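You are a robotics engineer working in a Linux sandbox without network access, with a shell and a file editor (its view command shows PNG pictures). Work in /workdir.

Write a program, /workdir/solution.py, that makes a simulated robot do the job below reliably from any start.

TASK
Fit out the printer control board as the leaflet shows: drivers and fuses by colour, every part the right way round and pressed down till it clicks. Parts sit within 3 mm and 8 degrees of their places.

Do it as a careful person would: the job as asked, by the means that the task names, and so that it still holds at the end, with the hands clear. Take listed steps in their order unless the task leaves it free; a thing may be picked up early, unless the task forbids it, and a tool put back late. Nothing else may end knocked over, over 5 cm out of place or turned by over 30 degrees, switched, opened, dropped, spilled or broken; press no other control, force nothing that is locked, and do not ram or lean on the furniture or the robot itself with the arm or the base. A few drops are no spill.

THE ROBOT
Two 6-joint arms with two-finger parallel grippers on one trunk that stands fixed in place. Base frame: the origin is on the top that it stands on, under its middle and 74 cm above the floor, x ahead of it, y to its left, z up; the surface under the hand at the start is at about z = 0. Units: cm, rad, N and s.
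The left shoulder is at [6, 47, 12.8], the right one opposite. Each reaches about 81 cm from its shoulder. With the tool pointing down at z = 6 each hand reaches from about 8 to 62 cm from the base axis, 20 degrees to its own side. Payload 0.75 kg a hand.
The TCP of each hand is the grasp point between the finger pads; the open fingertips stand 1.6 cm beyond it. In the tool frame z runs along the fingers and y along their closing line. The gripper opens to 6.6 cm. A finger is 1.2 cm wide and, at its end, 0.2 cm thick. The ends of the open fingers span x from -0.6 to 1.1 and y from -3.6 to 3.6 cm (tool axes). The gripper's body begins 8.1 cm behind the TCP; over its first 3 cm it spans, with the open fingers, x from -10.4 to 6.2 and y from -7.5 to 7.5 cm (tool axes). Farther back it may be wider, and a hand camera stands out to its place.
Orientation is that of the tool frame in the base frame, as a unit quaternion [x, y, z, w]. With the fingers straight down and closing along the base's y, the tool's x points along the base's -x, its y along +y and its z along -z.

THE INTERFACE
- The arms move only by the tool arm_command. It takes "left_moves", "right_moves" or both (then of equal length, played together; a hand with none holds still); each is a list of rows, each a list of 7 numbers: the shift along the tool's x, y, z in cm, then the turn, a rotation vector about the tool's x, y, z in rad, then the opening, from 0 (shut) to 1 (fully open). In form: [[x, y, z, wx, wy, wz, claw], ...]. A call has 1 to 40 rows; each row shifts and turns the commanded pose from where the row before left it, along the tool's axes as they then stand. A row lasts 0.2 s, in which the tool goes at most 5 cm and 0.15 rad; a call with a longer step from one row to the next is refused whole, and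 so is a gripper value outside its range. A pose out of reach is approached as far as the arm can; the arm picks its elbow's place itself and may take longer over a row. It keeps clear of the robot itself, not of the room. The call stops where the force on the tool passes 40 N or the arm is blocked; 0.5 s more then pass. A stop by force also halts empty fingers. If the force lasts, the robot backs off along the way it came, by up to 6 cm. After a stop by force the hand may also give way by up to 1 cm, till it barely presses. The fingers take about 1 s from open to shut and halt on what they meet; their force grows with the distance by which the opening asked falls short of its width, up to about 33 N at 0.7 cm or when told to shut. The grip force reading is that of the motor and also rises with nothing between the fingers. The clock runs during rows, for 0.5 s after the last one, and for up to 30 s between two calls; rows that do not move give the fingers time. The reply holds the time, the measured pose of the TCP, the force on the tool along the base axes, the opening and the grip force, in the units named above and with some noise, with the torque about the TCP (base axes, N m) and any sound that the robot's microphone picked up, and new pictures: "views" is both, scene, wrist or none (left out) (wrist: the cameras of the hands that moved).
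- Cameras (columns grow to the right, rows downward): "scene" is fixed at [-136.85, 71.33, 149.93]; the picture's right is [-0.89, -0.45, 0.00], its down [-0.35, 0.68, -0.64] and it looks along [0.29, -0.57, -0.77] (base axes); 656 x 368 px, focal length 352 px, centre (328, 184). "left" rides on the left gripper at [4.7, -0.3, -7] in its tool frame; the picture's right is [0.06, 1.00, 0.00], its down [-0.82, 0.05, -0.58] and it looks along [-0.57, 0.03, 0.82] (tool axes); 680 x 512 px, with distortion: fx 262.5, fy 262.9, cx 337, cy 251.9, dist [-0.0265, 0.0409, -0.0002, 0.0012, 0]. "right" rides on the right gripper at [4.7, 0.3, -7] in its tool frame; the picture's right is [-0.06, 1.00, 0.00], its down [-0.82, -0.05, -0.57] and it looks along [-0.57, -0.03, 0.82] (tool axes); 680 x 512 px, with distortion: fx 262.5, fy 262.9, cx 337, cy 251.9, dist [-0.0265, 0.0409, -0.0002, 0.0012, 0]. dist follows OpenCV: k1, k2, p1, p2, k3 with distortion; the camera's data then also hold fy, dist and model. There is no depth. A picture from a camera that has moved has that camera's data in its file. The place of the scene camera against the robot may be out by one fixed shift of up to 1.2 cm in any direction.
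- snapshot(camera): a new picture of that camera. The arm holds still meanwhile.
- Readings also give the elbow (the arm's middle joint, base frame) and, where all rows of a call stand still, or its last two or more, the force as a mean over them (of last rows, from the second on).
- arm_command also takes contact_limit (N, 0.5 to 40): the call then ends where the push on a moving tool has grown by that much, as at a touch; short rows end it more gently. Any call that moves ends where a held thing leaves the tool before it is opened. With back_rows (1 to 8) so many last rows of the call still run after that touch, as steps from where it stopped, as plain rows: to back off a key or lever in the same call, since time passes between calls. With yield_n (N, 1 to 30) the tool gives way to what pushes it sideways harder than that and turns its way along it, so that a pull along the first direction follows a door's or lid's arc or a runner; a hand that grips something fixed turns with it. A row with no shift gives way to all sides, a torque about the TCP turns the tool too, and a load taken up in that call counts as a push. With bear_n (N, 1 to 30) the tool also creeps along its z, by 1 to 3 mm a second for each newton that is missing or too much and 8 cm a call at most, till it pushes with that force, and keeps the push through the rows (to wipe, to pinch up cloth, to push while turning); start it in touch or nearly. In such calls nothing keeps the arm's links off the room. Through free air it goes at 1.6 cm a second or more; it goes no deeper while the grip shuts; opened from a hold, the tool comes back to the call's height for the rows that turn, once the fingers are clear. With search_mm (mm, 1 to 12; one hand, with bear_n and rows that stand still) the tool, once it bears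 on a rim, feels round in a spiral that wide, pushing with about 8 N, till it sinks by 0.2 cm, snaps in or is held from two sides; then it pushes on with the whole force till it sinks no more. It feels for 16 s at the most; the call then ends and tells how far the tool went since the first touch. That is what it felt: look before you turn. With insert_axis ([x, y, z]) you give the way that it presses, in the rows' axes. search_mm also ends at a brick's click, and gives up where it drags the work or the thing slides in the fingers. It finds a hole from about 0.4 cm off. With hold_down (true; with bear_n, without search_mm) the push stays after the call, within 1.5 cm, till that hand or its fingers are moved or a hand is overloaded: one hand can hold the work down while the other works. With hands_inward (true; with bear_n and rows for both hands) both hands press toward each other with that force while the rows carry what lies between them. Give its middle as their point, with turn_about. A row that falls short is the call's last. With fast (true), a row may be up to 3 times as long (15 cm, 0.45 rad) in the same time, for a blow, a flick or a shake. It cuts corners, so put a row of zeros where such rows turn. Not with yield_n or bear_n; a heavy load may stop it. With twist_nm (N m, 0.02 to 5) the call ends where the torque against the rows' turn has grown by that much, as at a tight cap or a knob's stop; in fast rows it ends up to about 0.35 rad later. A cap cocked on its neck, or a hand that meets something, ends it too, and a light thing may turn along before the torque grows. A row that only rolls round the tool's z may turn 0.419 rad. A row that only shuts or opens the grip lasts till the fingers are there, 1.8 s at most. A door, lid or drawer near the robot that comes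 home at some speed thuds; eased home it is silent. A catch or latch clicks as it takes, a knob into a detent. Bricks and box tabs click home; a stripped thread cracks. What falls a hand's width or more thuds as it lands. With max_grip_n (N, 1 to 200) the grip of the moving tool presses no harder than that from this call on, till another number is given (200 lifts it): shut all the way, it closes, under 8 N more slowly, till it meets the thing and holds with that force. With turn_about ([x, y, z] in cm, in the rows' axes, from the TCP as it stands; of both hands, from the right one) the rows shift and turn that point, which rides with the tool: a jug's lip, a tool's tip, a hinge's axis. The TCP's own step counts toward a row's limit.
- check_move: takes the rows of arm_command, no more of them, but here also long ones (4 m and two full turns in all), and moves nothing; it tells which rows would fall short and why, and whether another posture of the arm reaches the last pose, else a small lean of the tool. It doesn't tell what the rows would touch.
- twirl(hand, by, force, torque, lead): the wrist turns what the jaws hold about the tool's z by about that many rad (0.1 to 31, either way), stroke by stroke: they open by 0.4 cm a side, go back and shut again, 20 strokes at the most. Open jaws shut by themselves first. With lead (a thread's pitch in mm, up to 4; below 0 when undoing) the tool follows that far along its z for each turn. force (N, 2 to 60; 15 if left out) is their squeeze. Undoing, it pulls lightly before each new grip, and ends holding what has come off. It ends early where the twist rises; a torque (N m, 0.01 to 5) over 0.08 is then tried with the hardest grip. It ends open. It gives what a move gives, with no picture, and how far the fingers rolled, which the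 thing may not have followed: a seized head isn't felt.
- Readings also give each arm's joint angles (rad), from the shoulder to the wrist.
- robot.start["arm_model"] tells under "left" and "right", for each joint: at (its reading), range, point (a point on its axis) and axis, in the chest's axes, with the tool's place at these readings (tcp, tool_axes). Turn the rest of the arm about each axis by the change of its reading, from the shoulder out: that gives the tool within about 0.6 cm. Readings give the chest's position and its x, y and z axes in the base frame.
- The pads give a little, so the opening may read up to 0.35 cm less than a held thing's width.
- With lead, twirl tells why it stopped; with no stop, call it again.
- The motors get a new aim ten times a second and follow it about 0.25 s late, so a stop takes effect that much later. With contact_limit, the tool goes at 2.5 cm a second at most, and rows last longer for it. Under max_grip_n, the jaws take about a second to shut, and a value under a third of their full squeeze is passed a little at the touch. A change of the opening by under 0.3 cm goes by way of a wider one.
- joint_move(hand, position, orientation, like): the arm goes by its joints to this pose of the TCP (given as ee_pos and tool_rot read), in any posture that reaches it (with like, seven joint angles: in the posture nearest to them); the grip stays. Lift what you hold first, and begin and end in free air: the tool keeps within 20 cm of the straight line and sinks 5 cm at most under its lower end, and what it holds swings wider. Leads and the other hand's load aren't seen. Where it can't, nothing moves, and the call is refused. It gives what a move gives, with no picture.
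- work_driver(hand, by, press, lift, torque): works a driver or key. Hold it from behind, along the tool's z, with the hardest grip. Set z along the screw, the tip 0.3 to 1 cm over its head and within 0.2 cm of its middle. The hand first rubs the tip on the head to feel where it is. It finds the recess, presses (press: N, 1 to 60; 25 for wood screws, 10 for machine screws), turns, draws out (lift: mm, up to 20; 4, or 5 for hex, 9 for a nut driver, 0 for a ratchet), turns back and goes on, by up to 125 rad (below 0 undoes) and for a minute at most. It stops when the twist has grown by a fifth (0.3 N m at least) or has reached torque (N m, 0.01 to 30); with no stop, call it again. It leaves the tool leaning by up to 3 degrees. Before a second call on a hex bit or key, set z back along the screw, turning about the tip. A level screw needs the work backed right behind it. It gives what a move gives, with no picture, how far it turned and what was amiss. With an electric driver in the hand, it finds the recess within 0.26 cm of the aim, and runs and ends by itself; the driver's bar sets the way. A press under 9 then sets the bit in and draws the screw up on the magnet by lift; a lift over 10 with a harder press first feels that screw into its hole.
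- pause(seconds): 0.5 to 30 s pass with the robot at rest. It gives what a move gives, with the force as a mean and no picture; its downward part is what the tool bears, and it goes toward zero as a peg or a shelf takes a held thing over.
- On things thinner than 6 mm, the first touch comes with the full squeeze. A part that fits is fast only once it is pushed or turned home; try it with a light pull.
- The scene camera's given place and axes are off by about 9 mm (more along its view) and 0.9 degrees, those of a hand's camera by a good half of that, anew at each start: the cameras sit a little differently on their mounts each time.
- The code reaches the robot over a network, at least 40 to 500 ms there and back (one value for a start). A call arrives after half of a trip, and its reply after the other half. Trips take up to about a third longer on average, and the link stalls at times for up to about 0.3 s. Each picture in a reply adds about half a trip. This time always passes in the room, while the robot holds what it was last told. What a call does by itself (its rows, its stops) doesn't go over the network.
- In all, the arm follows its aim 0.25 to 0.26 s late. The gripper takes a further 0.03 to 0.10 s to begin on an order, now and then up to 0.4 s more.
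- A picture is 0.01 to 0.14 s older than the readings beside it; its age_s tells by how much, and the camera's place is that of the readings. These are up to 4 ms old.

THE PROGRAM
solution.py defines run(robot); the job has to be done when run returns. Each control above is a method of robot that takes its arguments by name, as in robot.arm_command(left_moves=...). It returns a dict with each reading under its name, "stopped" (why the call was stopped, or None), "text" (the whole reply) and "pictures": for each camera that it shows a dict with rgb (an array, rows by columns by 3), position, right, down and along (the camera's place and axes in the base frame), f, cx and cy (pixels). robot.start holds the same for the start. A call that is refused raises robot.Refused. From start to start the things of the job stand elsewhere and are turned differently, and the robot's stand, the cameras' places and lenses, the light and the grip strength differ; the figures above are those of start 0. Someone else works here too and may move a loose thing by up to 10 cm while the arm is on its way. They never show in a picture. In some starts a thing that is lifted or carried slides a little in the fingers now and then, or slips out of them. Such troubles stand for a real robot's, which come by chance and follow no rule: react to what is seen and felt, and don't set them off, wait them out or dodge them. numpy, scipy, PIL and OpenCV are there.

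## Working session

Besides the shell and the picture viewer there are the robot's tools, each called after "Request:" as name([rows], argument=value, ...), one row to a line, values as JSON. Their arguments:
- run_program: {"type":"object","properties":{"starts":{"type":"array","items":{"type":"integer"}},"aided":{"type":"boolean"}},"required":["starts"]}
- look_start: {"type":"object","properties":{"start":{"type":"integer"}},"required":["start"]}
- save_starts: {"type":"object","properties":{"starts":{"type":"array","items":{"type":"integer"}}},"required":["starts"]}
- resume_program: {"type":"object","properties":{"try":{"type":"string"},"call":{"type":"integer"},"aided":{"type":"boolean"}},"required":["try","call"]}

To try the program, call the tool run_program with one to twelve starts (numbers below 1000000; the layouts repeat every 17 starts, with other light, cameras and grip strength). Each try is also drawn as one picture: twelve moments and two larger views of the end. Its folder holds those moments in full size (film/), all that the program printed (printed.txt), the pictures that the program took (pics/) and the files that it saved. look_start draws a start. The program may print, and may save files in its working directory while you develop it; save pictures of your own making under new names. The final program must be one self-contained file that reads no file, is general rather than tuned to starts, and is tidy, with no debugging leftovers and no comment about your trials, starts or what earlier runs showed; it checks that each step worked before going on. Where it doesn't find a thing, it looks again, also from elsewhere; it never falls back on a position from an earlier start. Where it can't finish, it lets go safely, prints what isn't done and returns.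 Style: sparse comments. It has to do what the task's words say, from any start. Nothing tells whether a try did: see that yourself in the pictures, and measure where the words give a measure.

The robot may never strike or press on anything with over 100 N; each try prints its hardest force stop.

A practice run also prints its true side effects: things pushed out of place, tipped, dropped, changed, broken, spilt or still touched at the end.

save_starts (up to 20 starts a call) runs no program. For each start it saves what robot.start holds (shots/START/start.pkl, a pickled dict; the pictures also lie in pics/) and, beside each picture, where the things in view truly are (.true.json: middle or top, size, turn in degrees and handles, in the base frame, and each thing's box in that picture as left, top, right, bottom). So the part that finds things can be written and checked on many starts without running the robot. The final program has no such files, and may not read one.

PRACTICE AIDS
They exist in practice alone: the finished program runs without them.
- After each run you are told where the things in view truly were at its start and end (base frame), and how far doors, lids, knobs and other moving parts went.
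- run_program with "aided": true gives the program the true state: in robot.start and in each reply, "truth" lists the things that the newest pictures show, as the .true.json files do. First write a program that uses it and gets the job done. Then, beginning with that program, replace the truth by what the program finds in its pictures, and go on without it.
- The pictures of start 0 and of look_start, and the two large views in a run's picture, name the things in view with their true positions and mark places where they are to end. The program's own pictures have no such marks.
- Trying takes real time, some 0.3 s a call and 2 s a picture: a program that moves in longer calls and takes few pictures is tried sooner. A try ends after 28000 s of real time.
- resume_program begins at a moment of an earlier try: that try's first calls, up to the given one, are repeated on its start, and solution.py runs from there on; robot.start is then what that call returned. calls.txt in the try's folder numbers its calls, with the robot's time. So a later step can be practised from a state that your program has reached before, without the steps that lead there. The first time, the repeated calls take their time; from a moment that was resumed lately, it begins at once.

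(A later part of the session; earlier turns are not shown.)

View /workdir/tmp/m.png

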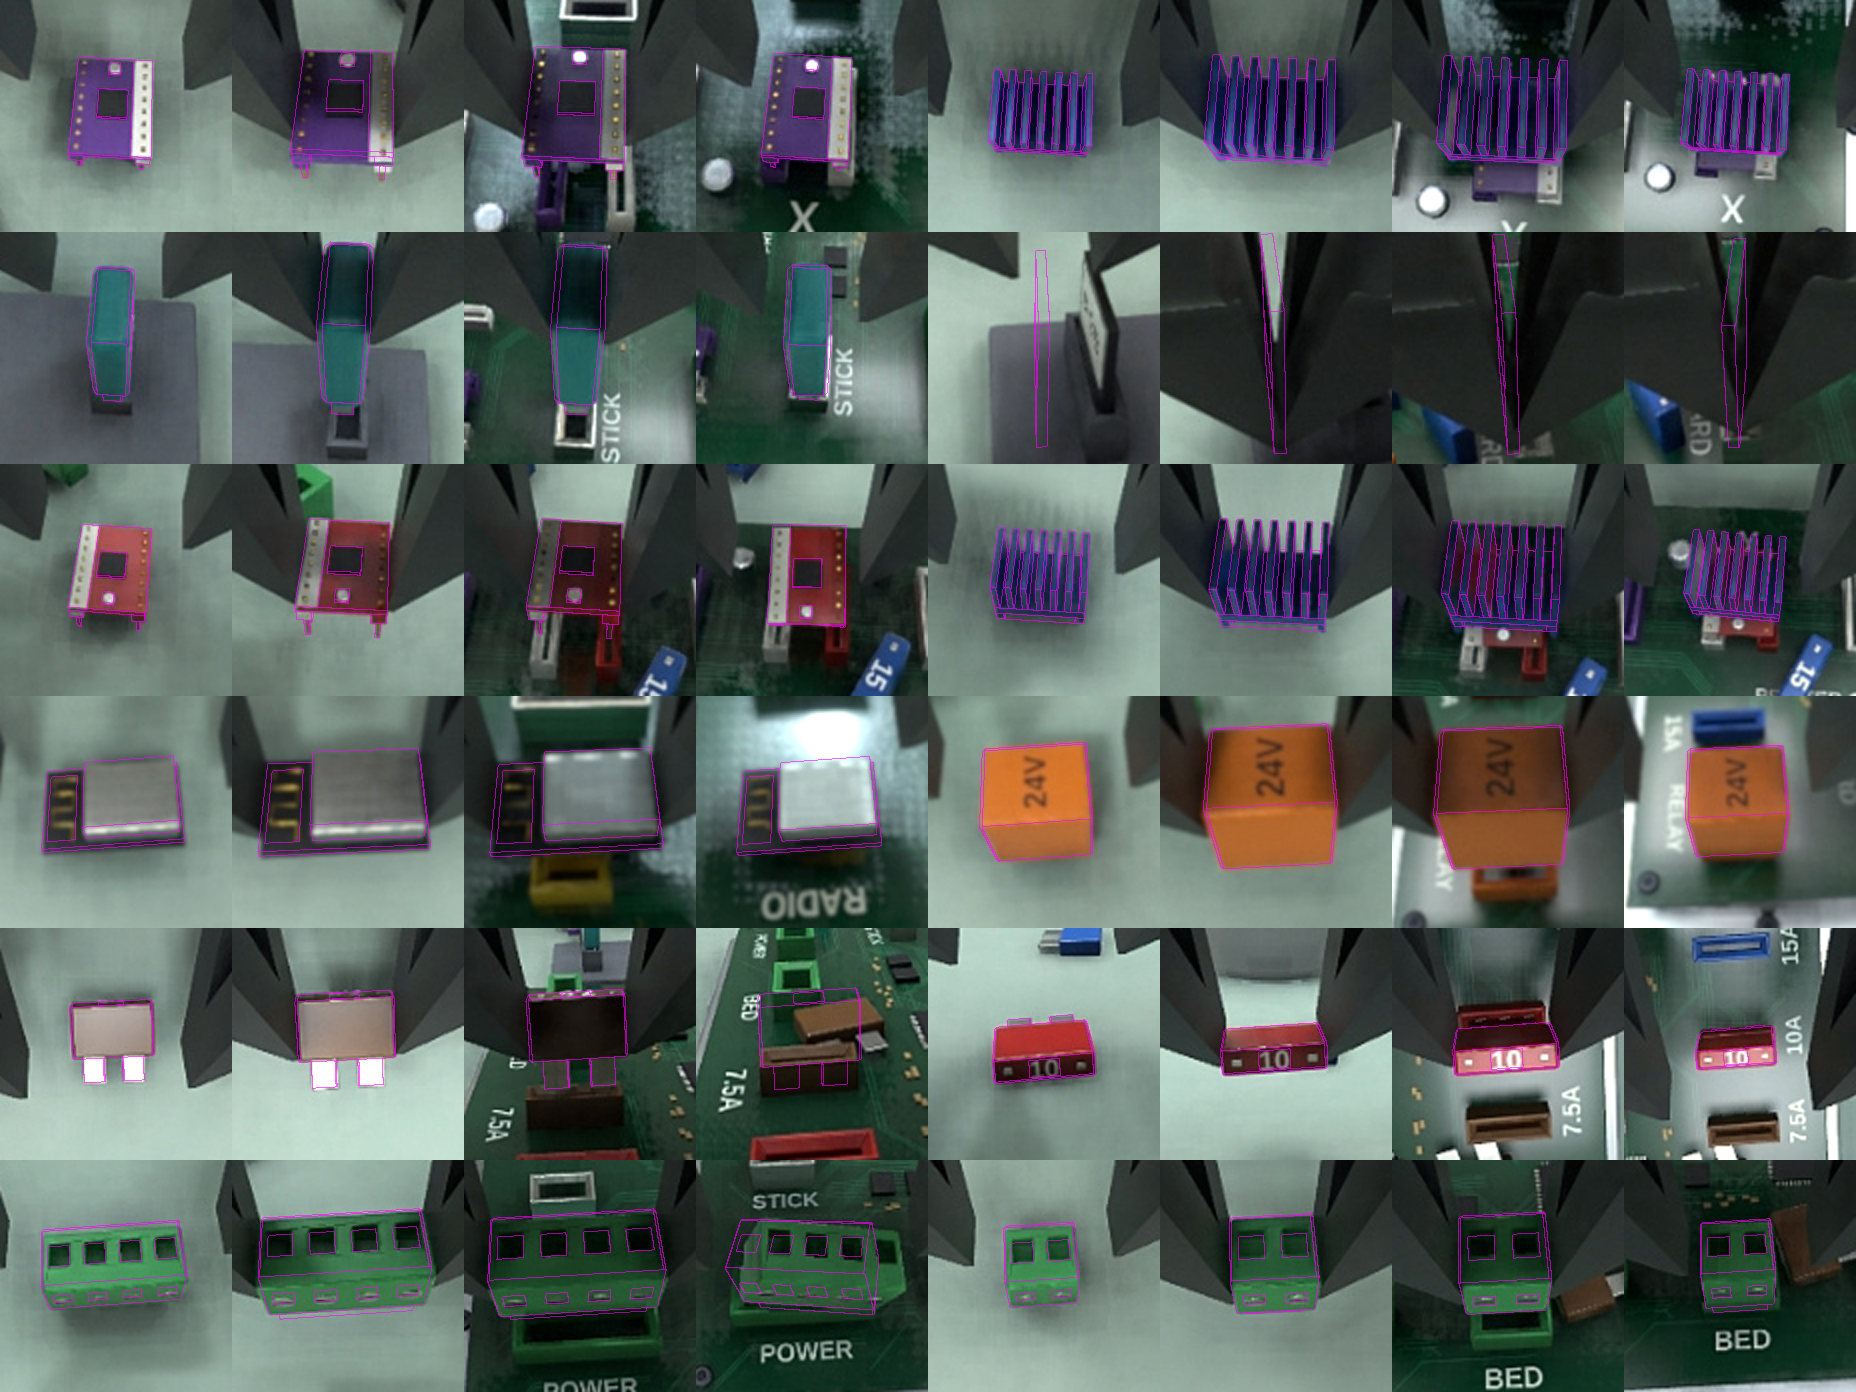

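```bash
cd /workdir; ls; ls src dev data runs; wc -l src/*.py dev/*.py
```

```text
data
dev
pics
py
runs
shots
solution.py
src
start0
tmp
data:
004_start0.pkl
005_start0.pkl
005_start1.pkl
005_start2.pkl
005_start3.pkl
005_start4.pkl
005_start5.pkl
006_start10.pkl
006_start11.pkl
006_start12.pkl
006_start13.pkl
006_start14.pkl
006_start15.pkl
006_start16.pkl
006_start17.pkl
006_start6.pkl
006_start7.pkl
006_start8.pkl
006_start9.pkl
007_start8.pkl
009_start1.pkl
009_start5.pkl
010_start2.pkl
010_start7.pkl
011_start12.pkl
011_start3.pkl
011_start6.pkl
012_start0.pkl
012_start12.pkl
012_start2.pkl
012_start4.pkl
ba0.pkl
ba2.pkl
boardpar.pkl
layouts.pkl
mounts.pkl
obs0.pkl
obs1.pkl
tables.pkl
track0.pkl
track1.pkl

dev:
armfit.py
armfit2.py
ba0.py
ba1.py
ba2.py
base0.py
build.py
cal_board.py
cal_board2.py
cal_finger.py
cal_holder.py
cal_parts.py
calib.py
hooks.py
mont.py
replay.py
tools.py
track.py
x0.py
x1.py
x2.py

runs:
003_start0
004_start0
005_start0
005_start1
005_start2
005_start3
005_start4
005_start5
006_start10
006_start11
006_start12
006_start13
006_start14
006_start15
006_start16
006_start17
006_start6
006_start7
006_start8
006_start9
007_start8
009_start1
009_start5
010_start2
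010_start7
011_start12
011_start3
011_start6
012_start0
012_start12
012_start2
012_start4

src:
a_geom.py
b_models.py
c_fit.py
d_arm.py
e_board.py
f_space.py
g_scene.py
h_plan.py
   166 src/a_geom.py
   143 src/b_models.py
   198 src/c_fit.py
   237 src/d_arm.py
    88 src/e_board.py
    67 src/f_space.py
     1 src/g_scene.py
    85 src/h_plan.py
    19 dev/armfit.py
    48 dev/armfit2.py
    47 dev/ba0.py
    15 dev/ba1.py
    34 dev/ba2.py
    66 dev/base0.py
    11 dev/build.py
    44 dev/cal_board.py
    18 dev/cal_board2.py
    44 dev/cal_finger.py
    20 dev/cal_holder.py
    98 dev/cal_parts.py
    61 dev/calib.py
    40 dev/hooks.py
    12 dev/mont.py
    29 dev/replay.py
    23 dev/tools.py
    53 dev/track.py
    46 dev/x0.py
    19 dev/x1.py
   103 dev/x2.py
  1835 total
```

```bash
cd /workdir; cat src/a_geom.py src/b_models.py
```

```text
"""Fits out the printer control board: finds each part, turns it upright, plugs it in and checks it."""
import functools
import itertools
from types import SimpleNamespace

import cv2
import numpy as np
from scipy.linalg import block_diag
from scipy.ndimage import map_coordinates
from scipy.optimize import least_squares
from scipy.spatial.transform import Rotation

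# ---------------------------------------------------------------- geometry (cm, rad)

X, Y, Z = np.eye(3)
DEG = np.pi / 180
CORNERS = np.array(list(itertools.product((0, 1), repeat=3)), float)
norm = np.linalg.norm


def rot(vector):
    return cv2.Rodrigues(np.array(vector, float))[0]


def rotvec(R):
    return Rotation.from_matrix(R[..., :3, :3]).as_rotvec()


def frame(p=(0, 0, 0), R=np.eye(3)):
    T = np.eye(4)
    T[:3, :3], T[:3, 3] = R, p
    return T


def inv(T):
    return np.linalg.inv(T)


def carry(T, points):
    return points @ T[:3, :3].T + T[:3, 3]


def nudge(T, step):
    """Shifts a frame and turns it about its own origin, along its parent's axes."""
    return frame(T[:3, 3] + step[:3], rot(step[3:]) @ T[:3, :3])


def gap(A, B):
    """The nudge that takes frame B to frame A."""
    return np.r_[A[:3, 3] - B[:3, 3], rotvec(A[:3, :3] @ B[:3, :3].T)]


def raised(T, height):
    return frame(T[:3, 3] + height * Z, T[:3, :3])


def doubt_about(pivot, T, axes, shifts, turns):
    """The covariance of nudges of T that shift it along some axes and turn it about them through a pivot."""
    J = block_diag(axes * shifts, axes * turns)
    J[:3, 3:] = np.cross(J[3:, 3:].T, T[:3, 3] - pivot).T
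    return J @ J.T


def heading(T):
    return np.arctan2(T[1, 0], T[0, 0])


def on_table(x, y, yaw):
    return frame((x, y, 0), rot(yaw * Z))


# ---------------------------------------------------------------- shapes

def ring(x, y, w, d, z):
    return np.array([[x + a * w / 2, y + b * d / 2, z] for a, b in ((-1, -1), (1, -1), (1, 1), (-1, 1))])


def band(lower, upper, paint):
    return [(np.array([lower[i - 1], lower[i], upper[i], upper[i - 1]]), paint) for i in range(4)]


def block(x, y, w, d, z0, z1, paint):
    lower, upper = ring(x, y, w, d, z0), ring(x, y, w, d, z1)
    return band(lower, upper, paint) + [(upper, paint), (lower[::-1], paint)]


def rounded(x, y, w, d, z0, z1, paint, edge):
    """A block with its edges taken off."""
    half = np.array([w, d, z1 - z0]) / 2
    points = ((2 * CORNERS[:, None] - 1) * (half - edge + edge * np.eye(3))).reshape(-1, 3)
    faces = []
    for normal in np.array([n for n in itertools.product((-1, 0, 1), repeat=3) if any(n)]):
        quad = points[points @ normal > (points @ normal).max() - 1e-6]
        spokes = quad - quad.mean(0)
        quad = quad[np.argsort(np.arctan2(spokes @ np.cross(normal, spokes[0]), spokes @ spokes[0]))]
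        faces.append((quad[[0, 1, 2, -1]] + (x, y, (z0 + z1) / 2), paint))
    return faces


def top_mark(x, y, w, d, z, paint):
    return [(ring(x, y, w, d, z), paint)]


def front_mark(x, z, w, h, y, paint):
    return [(ring(x, z, w, h, y)[:, [0, 2, 1]], paint)]


def socket(x, y, w, d, z0, z1, paint, wall=0.17):
    floor, throat = (ring(x, y, w - 2 * wall, d - 2 * wall, z) for z in (z0, z1 - wall))
    rim, side = ring(x, y, w, d, z1), "mirror" if paint == "metal" else paint
    return ([(floor, "mirror floor")] + band(throat, floor, "mirror inside") + band(rim, throat, paint + " rim")
            + band(ring(x, y, w, d, z0), rim, side))


class Shape:
    """Solids made of painted quads; a paint's first word names its colour."""

    def __init__(self, solids):
        self.solids = solids
        faces = [face for solid in solids for face in solid]
        self.quads = np.array([quad for quad, _ in faces])
        normals = np.cross(self.quads[:, 2] - self.quads[:, 0], self.quads[:, 3] - self.quads[:, 1])
        self.normals = normals / norm(normals, axis=1, keepdims=True)
        self.offsets = (self.normals * self.quads[:, 0]).sum(1)
        sides = (np.hstack([self.normals, -self.normals]) * ((1, 1.01, 0.9) * 2)).argmax(1)
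        keys = [(paint, side) for (_, paint), side in zip(faces, sides)]
        groups = list(dict.fromkeys(keys))
        self.group = np.array([0] + [groups.index(key) + 1 for key in keys], np.uint8)
        self.colours = [key[0].split()[0] for key in groups]
        self.alike = np.equal.outer(self.colours, self.colours).astype(np.float32)
        points = [np.vstack([quad for quad, _ in solid]) for solid in solids]
        self.boxes = np.array([[p.min(0), p.max(0)] for p in points])
        self.lo, self.hi = self.boxes[:, 0].min(0), self.boxes[:, 1].max(0)
        self.size, self.middle = self.hi - self.lo, (self.lo + self.hi) / 2
        self.corners = self.lo + CORNERS * self.size
        self.vertices = np.unique(np.vstack(points).round(3), axis=0)
        self.first = np.cumsum([0] + [len(solid) for solid in solids])
        self.tree = self.split(np.arange(len(solids)))

    def split(self, members):
        for axis in (2, 0, 1):
            lo, hi = self.boxes[members, :, axis].T
            for level in np.unique(hi)[:-1]:
                under = hi <= level
                if (lo[~under] >= level - 1e-6).all():
                    return axis, level, self.split(members[under]), self.split(members[~under])
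        return [face for m in members for face in range(self.first[m], self.first[m + 1])]

    def back_to_front(self, eye, node):
        if isinstance(node, list):
            return node
        axis, level, under, over = node
        far, near = (under, over) if eye[axis] > level else (over, under)
        return self.back_to_front(eye, far) + self.back_to_front(eye, near)

    def draw(self, view, T, window, fine):
        """Face numbers (0 for none) in a window of the picture, with `fine` samples per pixel."""
        x0, y0, x1, y1 = window
        eye = -T[:3, 3] @ T[:3, :3]
        facing = self.normals @ eye > self.offsets
        quads = np.rint(16 * ((view.project(carry(T, self.quads)) - (x0, y0) + 0.5) * fine - 0.5)).astype(np.int32)
        faces = np.zeros(((y1 - y0) * fine, (x1 - x0) * fine), np.uint8)
        for face in self.back_to_front(eye, self.tree):
            if facing[face]:
                cv2.fillConvexPoly(faces, quads[face], face + 1, cv2.LINE_8, 4)
        return faces
from a_geom import *

# ---------------------------------------------------------------- colours, with the mat scaled to MAT

MAT = np.array([140, 160, 150], np.float32)
# hue and its range in degrees, least and most saturation, least and most brightness
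COLOURS = {
    "pink": (342, 7, 0.2, 0.55, 70, 280), "red": (2, 5, 0.33, 1, 45, 270), "orange": (25, 5, 0.55, 1, 70, 280),
    "brown": (26, 6, 0.2, 0.8, 35, 170), "yellow": (51, 5, 0.45, 1, 55, 280), "green": (132, 5, 0.35, 0.8, 55, 230),
    "teal": (180, 5, 0.42, 0.85, 45, 220), "blue": (218, 7, 0.38, 1, 35, 230), "purple": (262, 9, 0.3, 0.75, 45, 220),
    "gold": (42, 10, 0.3, 0.9, 40, 260), "white": (0, 180, 0, 0.08, 75, 290), "metal": (0, 180, 0, 0.14, 45, 290),
    "black": (0, 180, 0, 0.2, 0, 75), "grey": (215, 30, 0.04, 0.22, 20, 135), "hole": (0, 180, 0, 1, 0, 70),
    "copper": (40, 25, 0, 0.8, 10, 150), "mirror": (0, 180, 0, 1, 0, 290),
}


def nearest_shade(rgb, limits):
    """For rows of pixels, the nearest colours within the limits of a named colour."""
    hue, spread, pale, deep, dark, light = np.array(limits, np.float32).T
    h, s, v = cv2.split(cv2.cvtColor(np.maximum(rgb, 0.01, dtype=np.float32), cv2.COLOR_RGB2HSV))
    off = (h - hue + 180) % 360 - 180
    kept = np.clip(off, -spread, spread)
    saturation = np.clip(s * np.cos((off - kept) * DEG), pale, deep)
    value = np.clip(v * (2 - s) / (2 - saturation), dark, light)
    return cv2.cvtColor(cv2.merge([(hue + kept) % 360, saturation, value]), cv2.COLOR_HSV2RGB)


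def likeness(rgb, colour):
    miss = ((rgb - nearest_shade(rgb, COLOURS[colour])) ** 2).sum(2)
    high, low = rgb.max(2), rgb.min(2)
    if COLOURS[colour][2] < 0.1:
        return np.exp(-miss / 72)
    return np.exp(-miss / (2 * (2.5 + 0.06 * (high - low)) ** 2)) * np.clip((high - low - 10) / 12, 0, 1)


# ---------------------------------------------------------------- the board (x right, y back, z from the table)

PCB = 1.5
DRIVER_X = {"purple": -7.5, "red": -4.2, "yellow": -0.9, "pink": 2.4}
FUSE_X = {"brown": 0.6, "red": 3.1, "blue": 5.6}


def board_socket(x, y, w, d, height, paint, wall=0.18):
    return socket(x, y, w, d, PCB, PCB + height, paint, wall)


SOCKETS = {
    **{f"{colour} driver": Shape([board_socket(x + dx, 3.4, 0.478, 2.255, 0.6, paint, 0.13)
                                  for dx, paint in ((-0.635, "white"), (0.635, colour))])
       for colour, x in DRIVER_X.items()},
    **{f"{colour} fuse": Shape([board_socket(x, -3.8, 0.61, 1.945, 0.66, colour, 0.165)])
       for colour, x in FUSE_X.items()},
    "radio": Shape([board_socket(7.2, 3.6, 1.41, 0.86, 0.6, "yellow")]),
    "wide plug": Shape([board_socket(-7.2, -4, 3.29, 1.18, 0.81, "green")]),
    "narrow plug": Shape([board_socket(-2.8, -4, 1.77, 1.17, 0.81, "green")]),
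    "relay": Shape([board_socket(8.4, -3.6, 1.3, 1.8, 0.72, "orange", 0.19)]),
    "stick": Shape([board_socket(-7.6, -0.2, 1.66, 0.87, 1.02, "metal", 0.16)]),
    "card": Shape([board_socket(7.0, 0, 2.88, 0.62, 1.2, "metal", 0.16)]),
}
CHIPS = [Shape([block(-1, -0.3, 1.6, 1.6, PCB, PCB + 0.09, "black")])] + [
    Shape([block(x + dx, -0.85, 0.63, 0.69, PCB, PCB + 0.19, "black") for dx in (0, 1)]) for x in (-4.88, 2.93)]
CAPACITORS = Shape([block(x + 1.72, 4.5, 0.6, 0.6, PCB, PCB + 0.7, "metal") for x in DRIVER_X.values()])

# ---------------------------------------------------------------- the parts, upright on z = 0 with the board's axes


def driver(colour):
    pins = [block(x, y, 0.07, 0.07, 0, 0.59, "gold") for x in (-0.635, 0.635) for y in np.linspace(-0.89, 0.89, 8)]
    heads = [block(x, 0, 0.256, 2.03, 0.59, 0.855, paint + " head") for x, paint in ((-0.635, "white"), (0.635, colour))]
    card = block(0, 0, 1.54, 2.03, 0.855, 0.985, colour) + top_mark(-0.585, 0, 0.37, 2.03, 0.985, "white")
    return pins + heads + [card, block(0, 0, 0.57, 0.57, 0.985, 1.06, "black"),
                           block(0, -0.79, 0.22, 0.22, 0.985, 1.06, "metal")]


def heat_sink():
    fins = [block(0.3 * k, 0, 0.108, 1.36, 0.59, 1.6, "blue" if abs(k) == 3 else "blue fin") for k in range(-3, 4)]
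    lips = [block(x, 0, 0.17, 1.36, 0, 0.3, "blue") for x in (-0.87, 0.87)]
    return fins + lips + [block(0, 0, 1.91, 1.36, 0.3, 0.59, "blue base"), top_mark(0, 0, 1.57, 1.36, 0, "mirror")]


def radio():
    card = block(0, 0, 2.58, 1.57, 0.82, 0.97, "black") + top_mark(0.95, 0, 0.5, 1.3, 0.97, "copper")
    return [block(0, 0, 1, 0.5, 0, 0.82, "mirror"), card, block(-0.37, 0, 1.69, 1.28, 0.97, 1.46, "metal")]


def fuse(colour):
    body = rounded(0, 0, 0.48, 1.88, 0.63, 1.86, colour, 0.03) + top_mark(0, 0, 0.32, 0.55, 1.86, "mirror")
    return [body] + [block(0, y, 0.08, 0.47, 0, 0.63, "metal") for y in (-0.463, 0.463)]


def plug(poles):
    body = rounded(0, 0, 0.757 * poles, 1.29, 0.8, 2.27, "green", 0.03)
    for x in 0.765 * (np.arange(poles) - (poles - 1) / 2):
        body += top_mark(x, 0, 0.435, 0.435, 2.27, "hole") + front_mark(x, 1.52, 0.38, 0.38, -0.675, "metal")
    return [body, block(0, 0, 0.757 * poles - 0.24, 0.7, 0, 0.8, "green foot")]


def relay():
    blades = [block(x, y, 0.08, 0.36, 0, 0.72, "metal") for x in (-0.36, 0.36) for y in (-0.453, 0.453)]
    return blades + [rounded(0, 0, 1.54, 1.99, 0.72, 2.89, "orange", 0.04)]


def stick():
    body = rounded(0, 0, 1.66, 0.81, 1.27, 4.47, "teal", 0.08) + front_mark(0, 3.55, 0.83, 0.83, -0.405, "white")
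    return [body, block(0, 0, 1.2, 0.45, 0, 1.27, "metal")]


def card():
    return [block(0, 0, 2.36, 0.2, 0, 3.19, "black") + front_mark(0, 2.29, 2.06, 1.53, -0.1, "white")]


class Kind:
    """A sort of part; `depth` is how far it goes in, and a reversible one may go in either way round."""

    def __init__(self, name, solids, colour, depth, reversible=False):
        self.name, self.shape, self.colour, self.depth = name, Shape(solids), colour, depth
        self.turns = [frame(R=rot(turn * Z)) for turn in (0, np.pi)[:1 + reversible]]


KINDS = {kind.name: kind for kind in [
    *(Kind(f"{colour} driver", driver(colour), colour, 0.6) for colour in DRIVER_X),
    Kind("heat sink", heat_sink(), "blue", 0.3, True),
    Kind("radio", radio(), "black", 0.6),
    *(Kind(f"{colour} fuse", fuse(colour), colour, 0.65, True) for colour in FUSE_X),
    Kind("wide plug", plug(4), "green", 0.8),
    Kind("narrow plug", plug(2), "green", 0.8),
    Kind("relay", relay(), "orange", 0.72, True),
    Kind("stick", stick(), "teal", 1.1),
    Kind("card", card(), "black", 1.2),
]}


def holder(width, slots):
    return Shape([block(0, 0, width, 15.6, 0, 0.6, "grey")] + [block(*slot, 0.6, 0.6 + h, "grey") for *slot, h in slots])


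HOLDERS = [
    holder(10.4, [(x + dx, y, 0.68, 2.4, 0.6) for x in (-2.4, 2.4) for dx in (-0.635, 0.635) for y in (-0.4, 5)]
           + [(2.8, -5.6, 1.8, 1, 1.1), (-2.6, -5.6, 2.95, 0.75, 1.2)]),
    holder(11.2, [(x, -5.8, 0.68, 2.05, 0.65) for x in (-3.7, 0, 3.7)]
           + [(-2.6, -0.2, 3.35, 1.25, 0.8), (3.4, -0.2, 1.85, 1.25, 0.8), (-2.8, 5.2, 1.45, 0.95, 0.6),
              (3, 5.2, 1.35, 1.85, 0.72)]),
]
```

```bash
cd /workdir; cat src/c_fit.py
```

```text
from b_models import *

# ---------------------------------------------------------------- matching shapes to pictures

FINE = 4


def smooth(image, sigma):
    return cv2.GaussianBlur(image, (0, 0), sigma, borderType=cv2.BORDER_REPLICATE)


def grow(mask, pixels):
    return cv2.dilate(mask, cv2.getStructuringElement(cv2.MORPH_ELLIPSE, (2 * pixels + 1,) * 2))


class View:
    """A hand camera's picture without its distortion."""

    def __init__(self, picture, blur=1.0):
        self.focal, self.centre = np.array([picture["f"], picture["fy"]]), np.array([picture["cx"], picture["cy"]])
        K = np.array([[picture["f"], 0, picture["cx"]], [0, picture["fy"], picture["cy"]], [0, 0, 1]])
        raw = np.asarray(picture["rgb"], np.float32)
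        self.height, self.width = raw.shape[:2]
        u, v = cv2.initUndistortRectifyMap(K, np.array(picture["dist"], float), None, K, raw.shape[1::-1], cv2.CV_32F)
        self.rgb = np.maximum(cv2.remap(raw, u, v, cv2.INTER_CUBIC, borderMode=cv2.BORDER_REPLICATE), 0)
        self.inside = ((u > 1) & (v > 1) & (u < self.width - 2) & (v < self.height - 2)).astype(np.uint8)
        self.clear = self.inside
        self.blur = blur

    def project(self, points):
        return points[..., :2] / np.maximum(points[..., 2:], 0.5) * self.focal + self.centre

    def rays(self, pixels):
        xy = (np.asarray(pixels, float) - self.centre) / self.focal
        return np.concatenate([xy, np.ones_like(xy[..., :1])], -1)

    def window(self, points, margin):
        if points[:, 2].min() < 2:
            return None
        pixels = self.project(points)
        x0, y0 = np.maximum(pixels.min(0) - margin, 0).astype(int)
        x1, y1 = np.minimum(pixels.max(0) + margin + 1, (self.width, self.height)).astype(int)
        return (x0, y0, x1, y1) if min(x1 - x0, y1 - y0) > margin + 3 else None

    def patch(self, image, x0, y0, x1, y1):
        """A part of a picture or mask, filled with zeros beyond its edges."""
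        shift = np.array([[1, 0, -x0], [0, 1, -y0]], float)
        return cv2.warpAffine(image, shift, (int(x1 - x0), int(y1 - y0)), flags=cv2.INTER_NEAREST)

    def blank(self, mask, points, margin=0):
        hull = cv2.convexHull(np.rint(self.project(points)).astype(np.int32))
        cv2.fillConvexPoly(mask, hull, 0)
        if margin:
            cv2.polylines(mask, [hull], True, 0, 2 * margin)


class Match:
    """A shape drawn at a pose in the camera's frame, in the colours that suit the picture best."""

    def __init__(self, view, shape, T, clear, soften=0.0, foreign=None, window=None):
        self.T, self.seen = T, 0.0
        blur = np.hypot(view.blur, soften)
        self.window = window or view.window(carry(T, shape.corners), int(4 + 3 * blur))
        if self.window is None:
            return
        x0, y0, x1, y1 = self.window
        h, w, count = y1 - y0, x1 - x0, len(shape.colours) + 1
        usable = clear[y0:y1, x0:x1].astype(np.float32)
        if not usable.any():
            return
        faces = shape.draw(view, T, self.window, FINE)
        cells = shape.group[faces].reshape(h, FINE, w, FINE) + count * np.arange(h * w).reshape(h, 1, w, 1)
        cover = np.bincount(cells.ravel(), minlength=h * w * count).astype(np.float32).reshape(h, w, count)
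        cover = smooth(cover / FINE ** 2, blur)
        outside = cover[..., 0]
        self.area = ((1 - outside) * usable).sum()
        if self.area < 12:
            return
        self.seen = self.area / (1 - outside).sum()
        image = view.rgb[y0:y1, x0:x1]
        if soften:
            image = smooth(image, soften)
        trust = np.clip(20 * outside - 19, 0, 1) * (usable + 0.01)
        if foreign is not None:
            trust = trust * (foreign[y0:y1, x0:x1] ** 4 + 1e-4)
        known = np.dstack([image * trust[..., None], trust])
        known = smooth(known, 1.2 * blur + 0.4) + 0.003 * smooth(known, 3 * blur + 2)
        behind = known[..., :3] / (known[..., 3:] + 1e-9)
        self.pixels = near = np.nonzero((outside < 0.995) & (usable > 0))
        A, wanted = cover[near][:, 1:], image[near] - outside[near][:, None] * behind[near]
        shares = A @ shape.alike
        mean = (shares ** 3).T @ image[near] / ((shares ** 3).sum(0)[:, None] + 1e-9)
        tie = 0.1 + 2 * shares.max(0)[:, None] ** 3
        weight = np.ones(len(A), np.float32)
        for _ in range(2):
            weighted = A.T * weight
            self.paints = np.linalg.solve(weighted @ A + tie * np.eye(count - 1), weighted @ wanted + tie * mean)
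            self.paints = np.clip(self.paints, 0, 280).astype(np.float32)
            self.residual = wanted - A @ self.paints
            squares = (self.residual ** 2).sum(1)
            self.noise = np.median(squares) + 30
            weight = 1 / (1 + squares / (6 * self.noise))
        self.view, self.shape, self.faces, self.cover = view, shape, faces[FINE // 2::FINE, FINE // 2::FINE], cover
        self.behind, self.weight, self.usable, self.blur = behind, weight, usable, blur

    def equations(self):
        """Normal equations for a nudge of the pose."""
        x0, y0, x1, y1 = self.window
        near, view, T = self.pixels, self.view, self.T
        layers = np.dstack([self.cover[..., 1:] @ self.paints, self.cover[..., 0]])
        kernel = np.array([[1, -8, 0, 8, -1]], np.float32) / 12
        slopes = [cv2.filter2D(layers, -1, k, borderType=cv2.BORDER_REPLICATE)[near] for k in (kernel, kernel.T)]
        gx, gy = (s[:, :3] + s[:, 3:] * self.behind[near] for s in slopes)
        normals = self.shape.normals @ T[:3, :3].T
        planes = np.vstack([np.zeros(3), normals / (self.shape.offsets + normals @ T[:3, 3] - 1e-9)[:, None]])
        rays = view.rays(np.dstack(np.meshgrid(np.arange(x0, x1), np.arange(y0, y1))))
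        depths = carry(T, self.shape.corners)[:, 2]
        nearness = (planes[self.faces] * rays).sum(2).astype(np.float32)
        close = grow(nearness, 2)
        nearness = np.where(close > 0, close, cv2.dilate(close, np.ones((9, 9), np.uint8)))
        nearness = np.clip(nearness[near], 1 / depths.max(), 1 / depths.min())[:, None]
        rays = rays[near]
        gx, gy = gx * view.focal[0] * nearness, gy * view.focal[1] * nearness
        gz = -gx * rays[:, :1] - gy * rays[:, 1:2]
        ax, ay, az = (rays / nearness - T[:3, 3]).T[..., None]
        J = np.stack([gx, gy, gz, ay * gz - az * gy, az * gx - ax * gz, ax * gy - ay * gx]).reshape(6, -1)
        weighted = J * np.repeat(self.weight, 3) / (self.noise * 12 * self.blur)
        return weighted @ J.T, -weighted @ self.residual.ravel()


def slide(view, shape, T, reach):
    """Seeks a shape's colours near its drawn place: the shift in pixels, its covariance and the fit from 0 to 1."""
    window = view.window(carry(T, shape.corners), 4)
    if window is None:
        return None
    wide = np.array(window) + (-reach, -reach, reach, reach)
    rgb, clear = view.patch(view.rgb, *wide), view.patch(view.clear, *wide).astype(np.float32)
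    groups = shape.group[shape.draw(view, T, window, 1)]
    score, seen = np.zeros((2, 2 * reach + 1, 2 * reach + 1), np.float32)
    whole = 0
    for colour in set(shape.colours) - {"mirror", "hole", "gold"}:
        mask = np.array([False] + [c == colour for c in shape.colours], np.uint8)[groups]
        if mask.sum() > 0.1 * np.count_nonzero(groups):
            around = grow(mask, 4) * (groups == 0)
            template = mask - around * min(mask.sum() / (around.sum() + 1), 1.0)
            score += cv2.matchTemplate((likeness(rgb, colour) - 0.4) * clear, template.astype(np.float32), cv2.TM_CCORR)
            whole += mask.sum()
            seen += cv2.matchTemplate(clear, mask.astype(np.float32), cv2.TM_CCORR)
    best = np.unravel_index(score.argmax(), score.shape)
    if score[best] < 8 or seen[best] < 0.4 * whole:
        return None
    weight = np.maximum(score / score[best] - 0.85, 0).ravel()
    shifts = np.indices(score.shape)[::-1].reshape(2, -1) - reach
    spread = np.cov(shifts, aweights=weight, bias=True) + 0.5 * np.eye(2)
    return shifts @ weight / weight.sum(), spread, score[best] / (seen[best] + 10)


def pull_in(view, shapes, T, prior, reach):
    """Moves a frame so that its shapes lie where their colours are; also tells how many of them agree."""
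    points, pixels, scales = [], [], []
    for shape in shapes:
        found = slide(view, shape, T, reach)
        if found and found[2] > 0.2:
            points.append(shape.middle)
            pixels.append(view.project(carry(T, shape.middle)) + found[0])
            scales.append(np.linalg.cholesky(inv(found[1])).T)
    if len(points) < 2:
        return T, 0
    root = np.linalg.cholesky(prior).T

    def misses(step):
        return np.einsum("nij,nj->ni", scales, view.project(carry(nudge(T, step), np.array(points))) - pixels)

    step, weight = np.zeros(6), np.full((len(points), 1), 0.2)
    for width in (6, 4, 3, 2, 1.5, 1, 1):
        step = least_squares(lambda s: np.r_[(misses(s) * weight).ravel() * 2, root @ s], step, method="lm").x
        weight = (1 + (misses(step) ** 2).sum(1, keepdims=True) / width ** 2) ** -0.75
    return nudge(T, step), int((norm(misses(step), axis=1) < 2).sum())


def refine(view, shapes, T, prior, guess, clear=None, rounds=10, soften=0.0, foreign=None):
    """The pose near T at which the shapes look most like the picture, and what the picture tells about it."""
    clear = view.clear if clear is None else clear
    last, stride = np.zeros(6), 1.3
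    for _ in range(rounds):
        matches = [Match(view, shape, T, clear, soften, foreign) for shape in shapes]
        matches = [match for match in matches if match.seen > 0.25]
        if not matches:
            return T, np.zeros((6, 6))
        H, g = map(sum, zip(*(match.equations() for match in matches)))
        step = np.linalg.solve(H + prior, g + prior @ gap(guess, T))
        size = step @ (H + prior) @ step
        along = step @ (H + prior) @ last / np.sqrt(size * (last @ (H + prior) @ last) + 1e-12)
        stride = min(1.6 * stride, 4) if along > 0.7 else 1.3 if along > -0.3 else 0.8
        T, last = nudge(T, stride * step), step
        if size < 0.7:
            break
    return T, H
```

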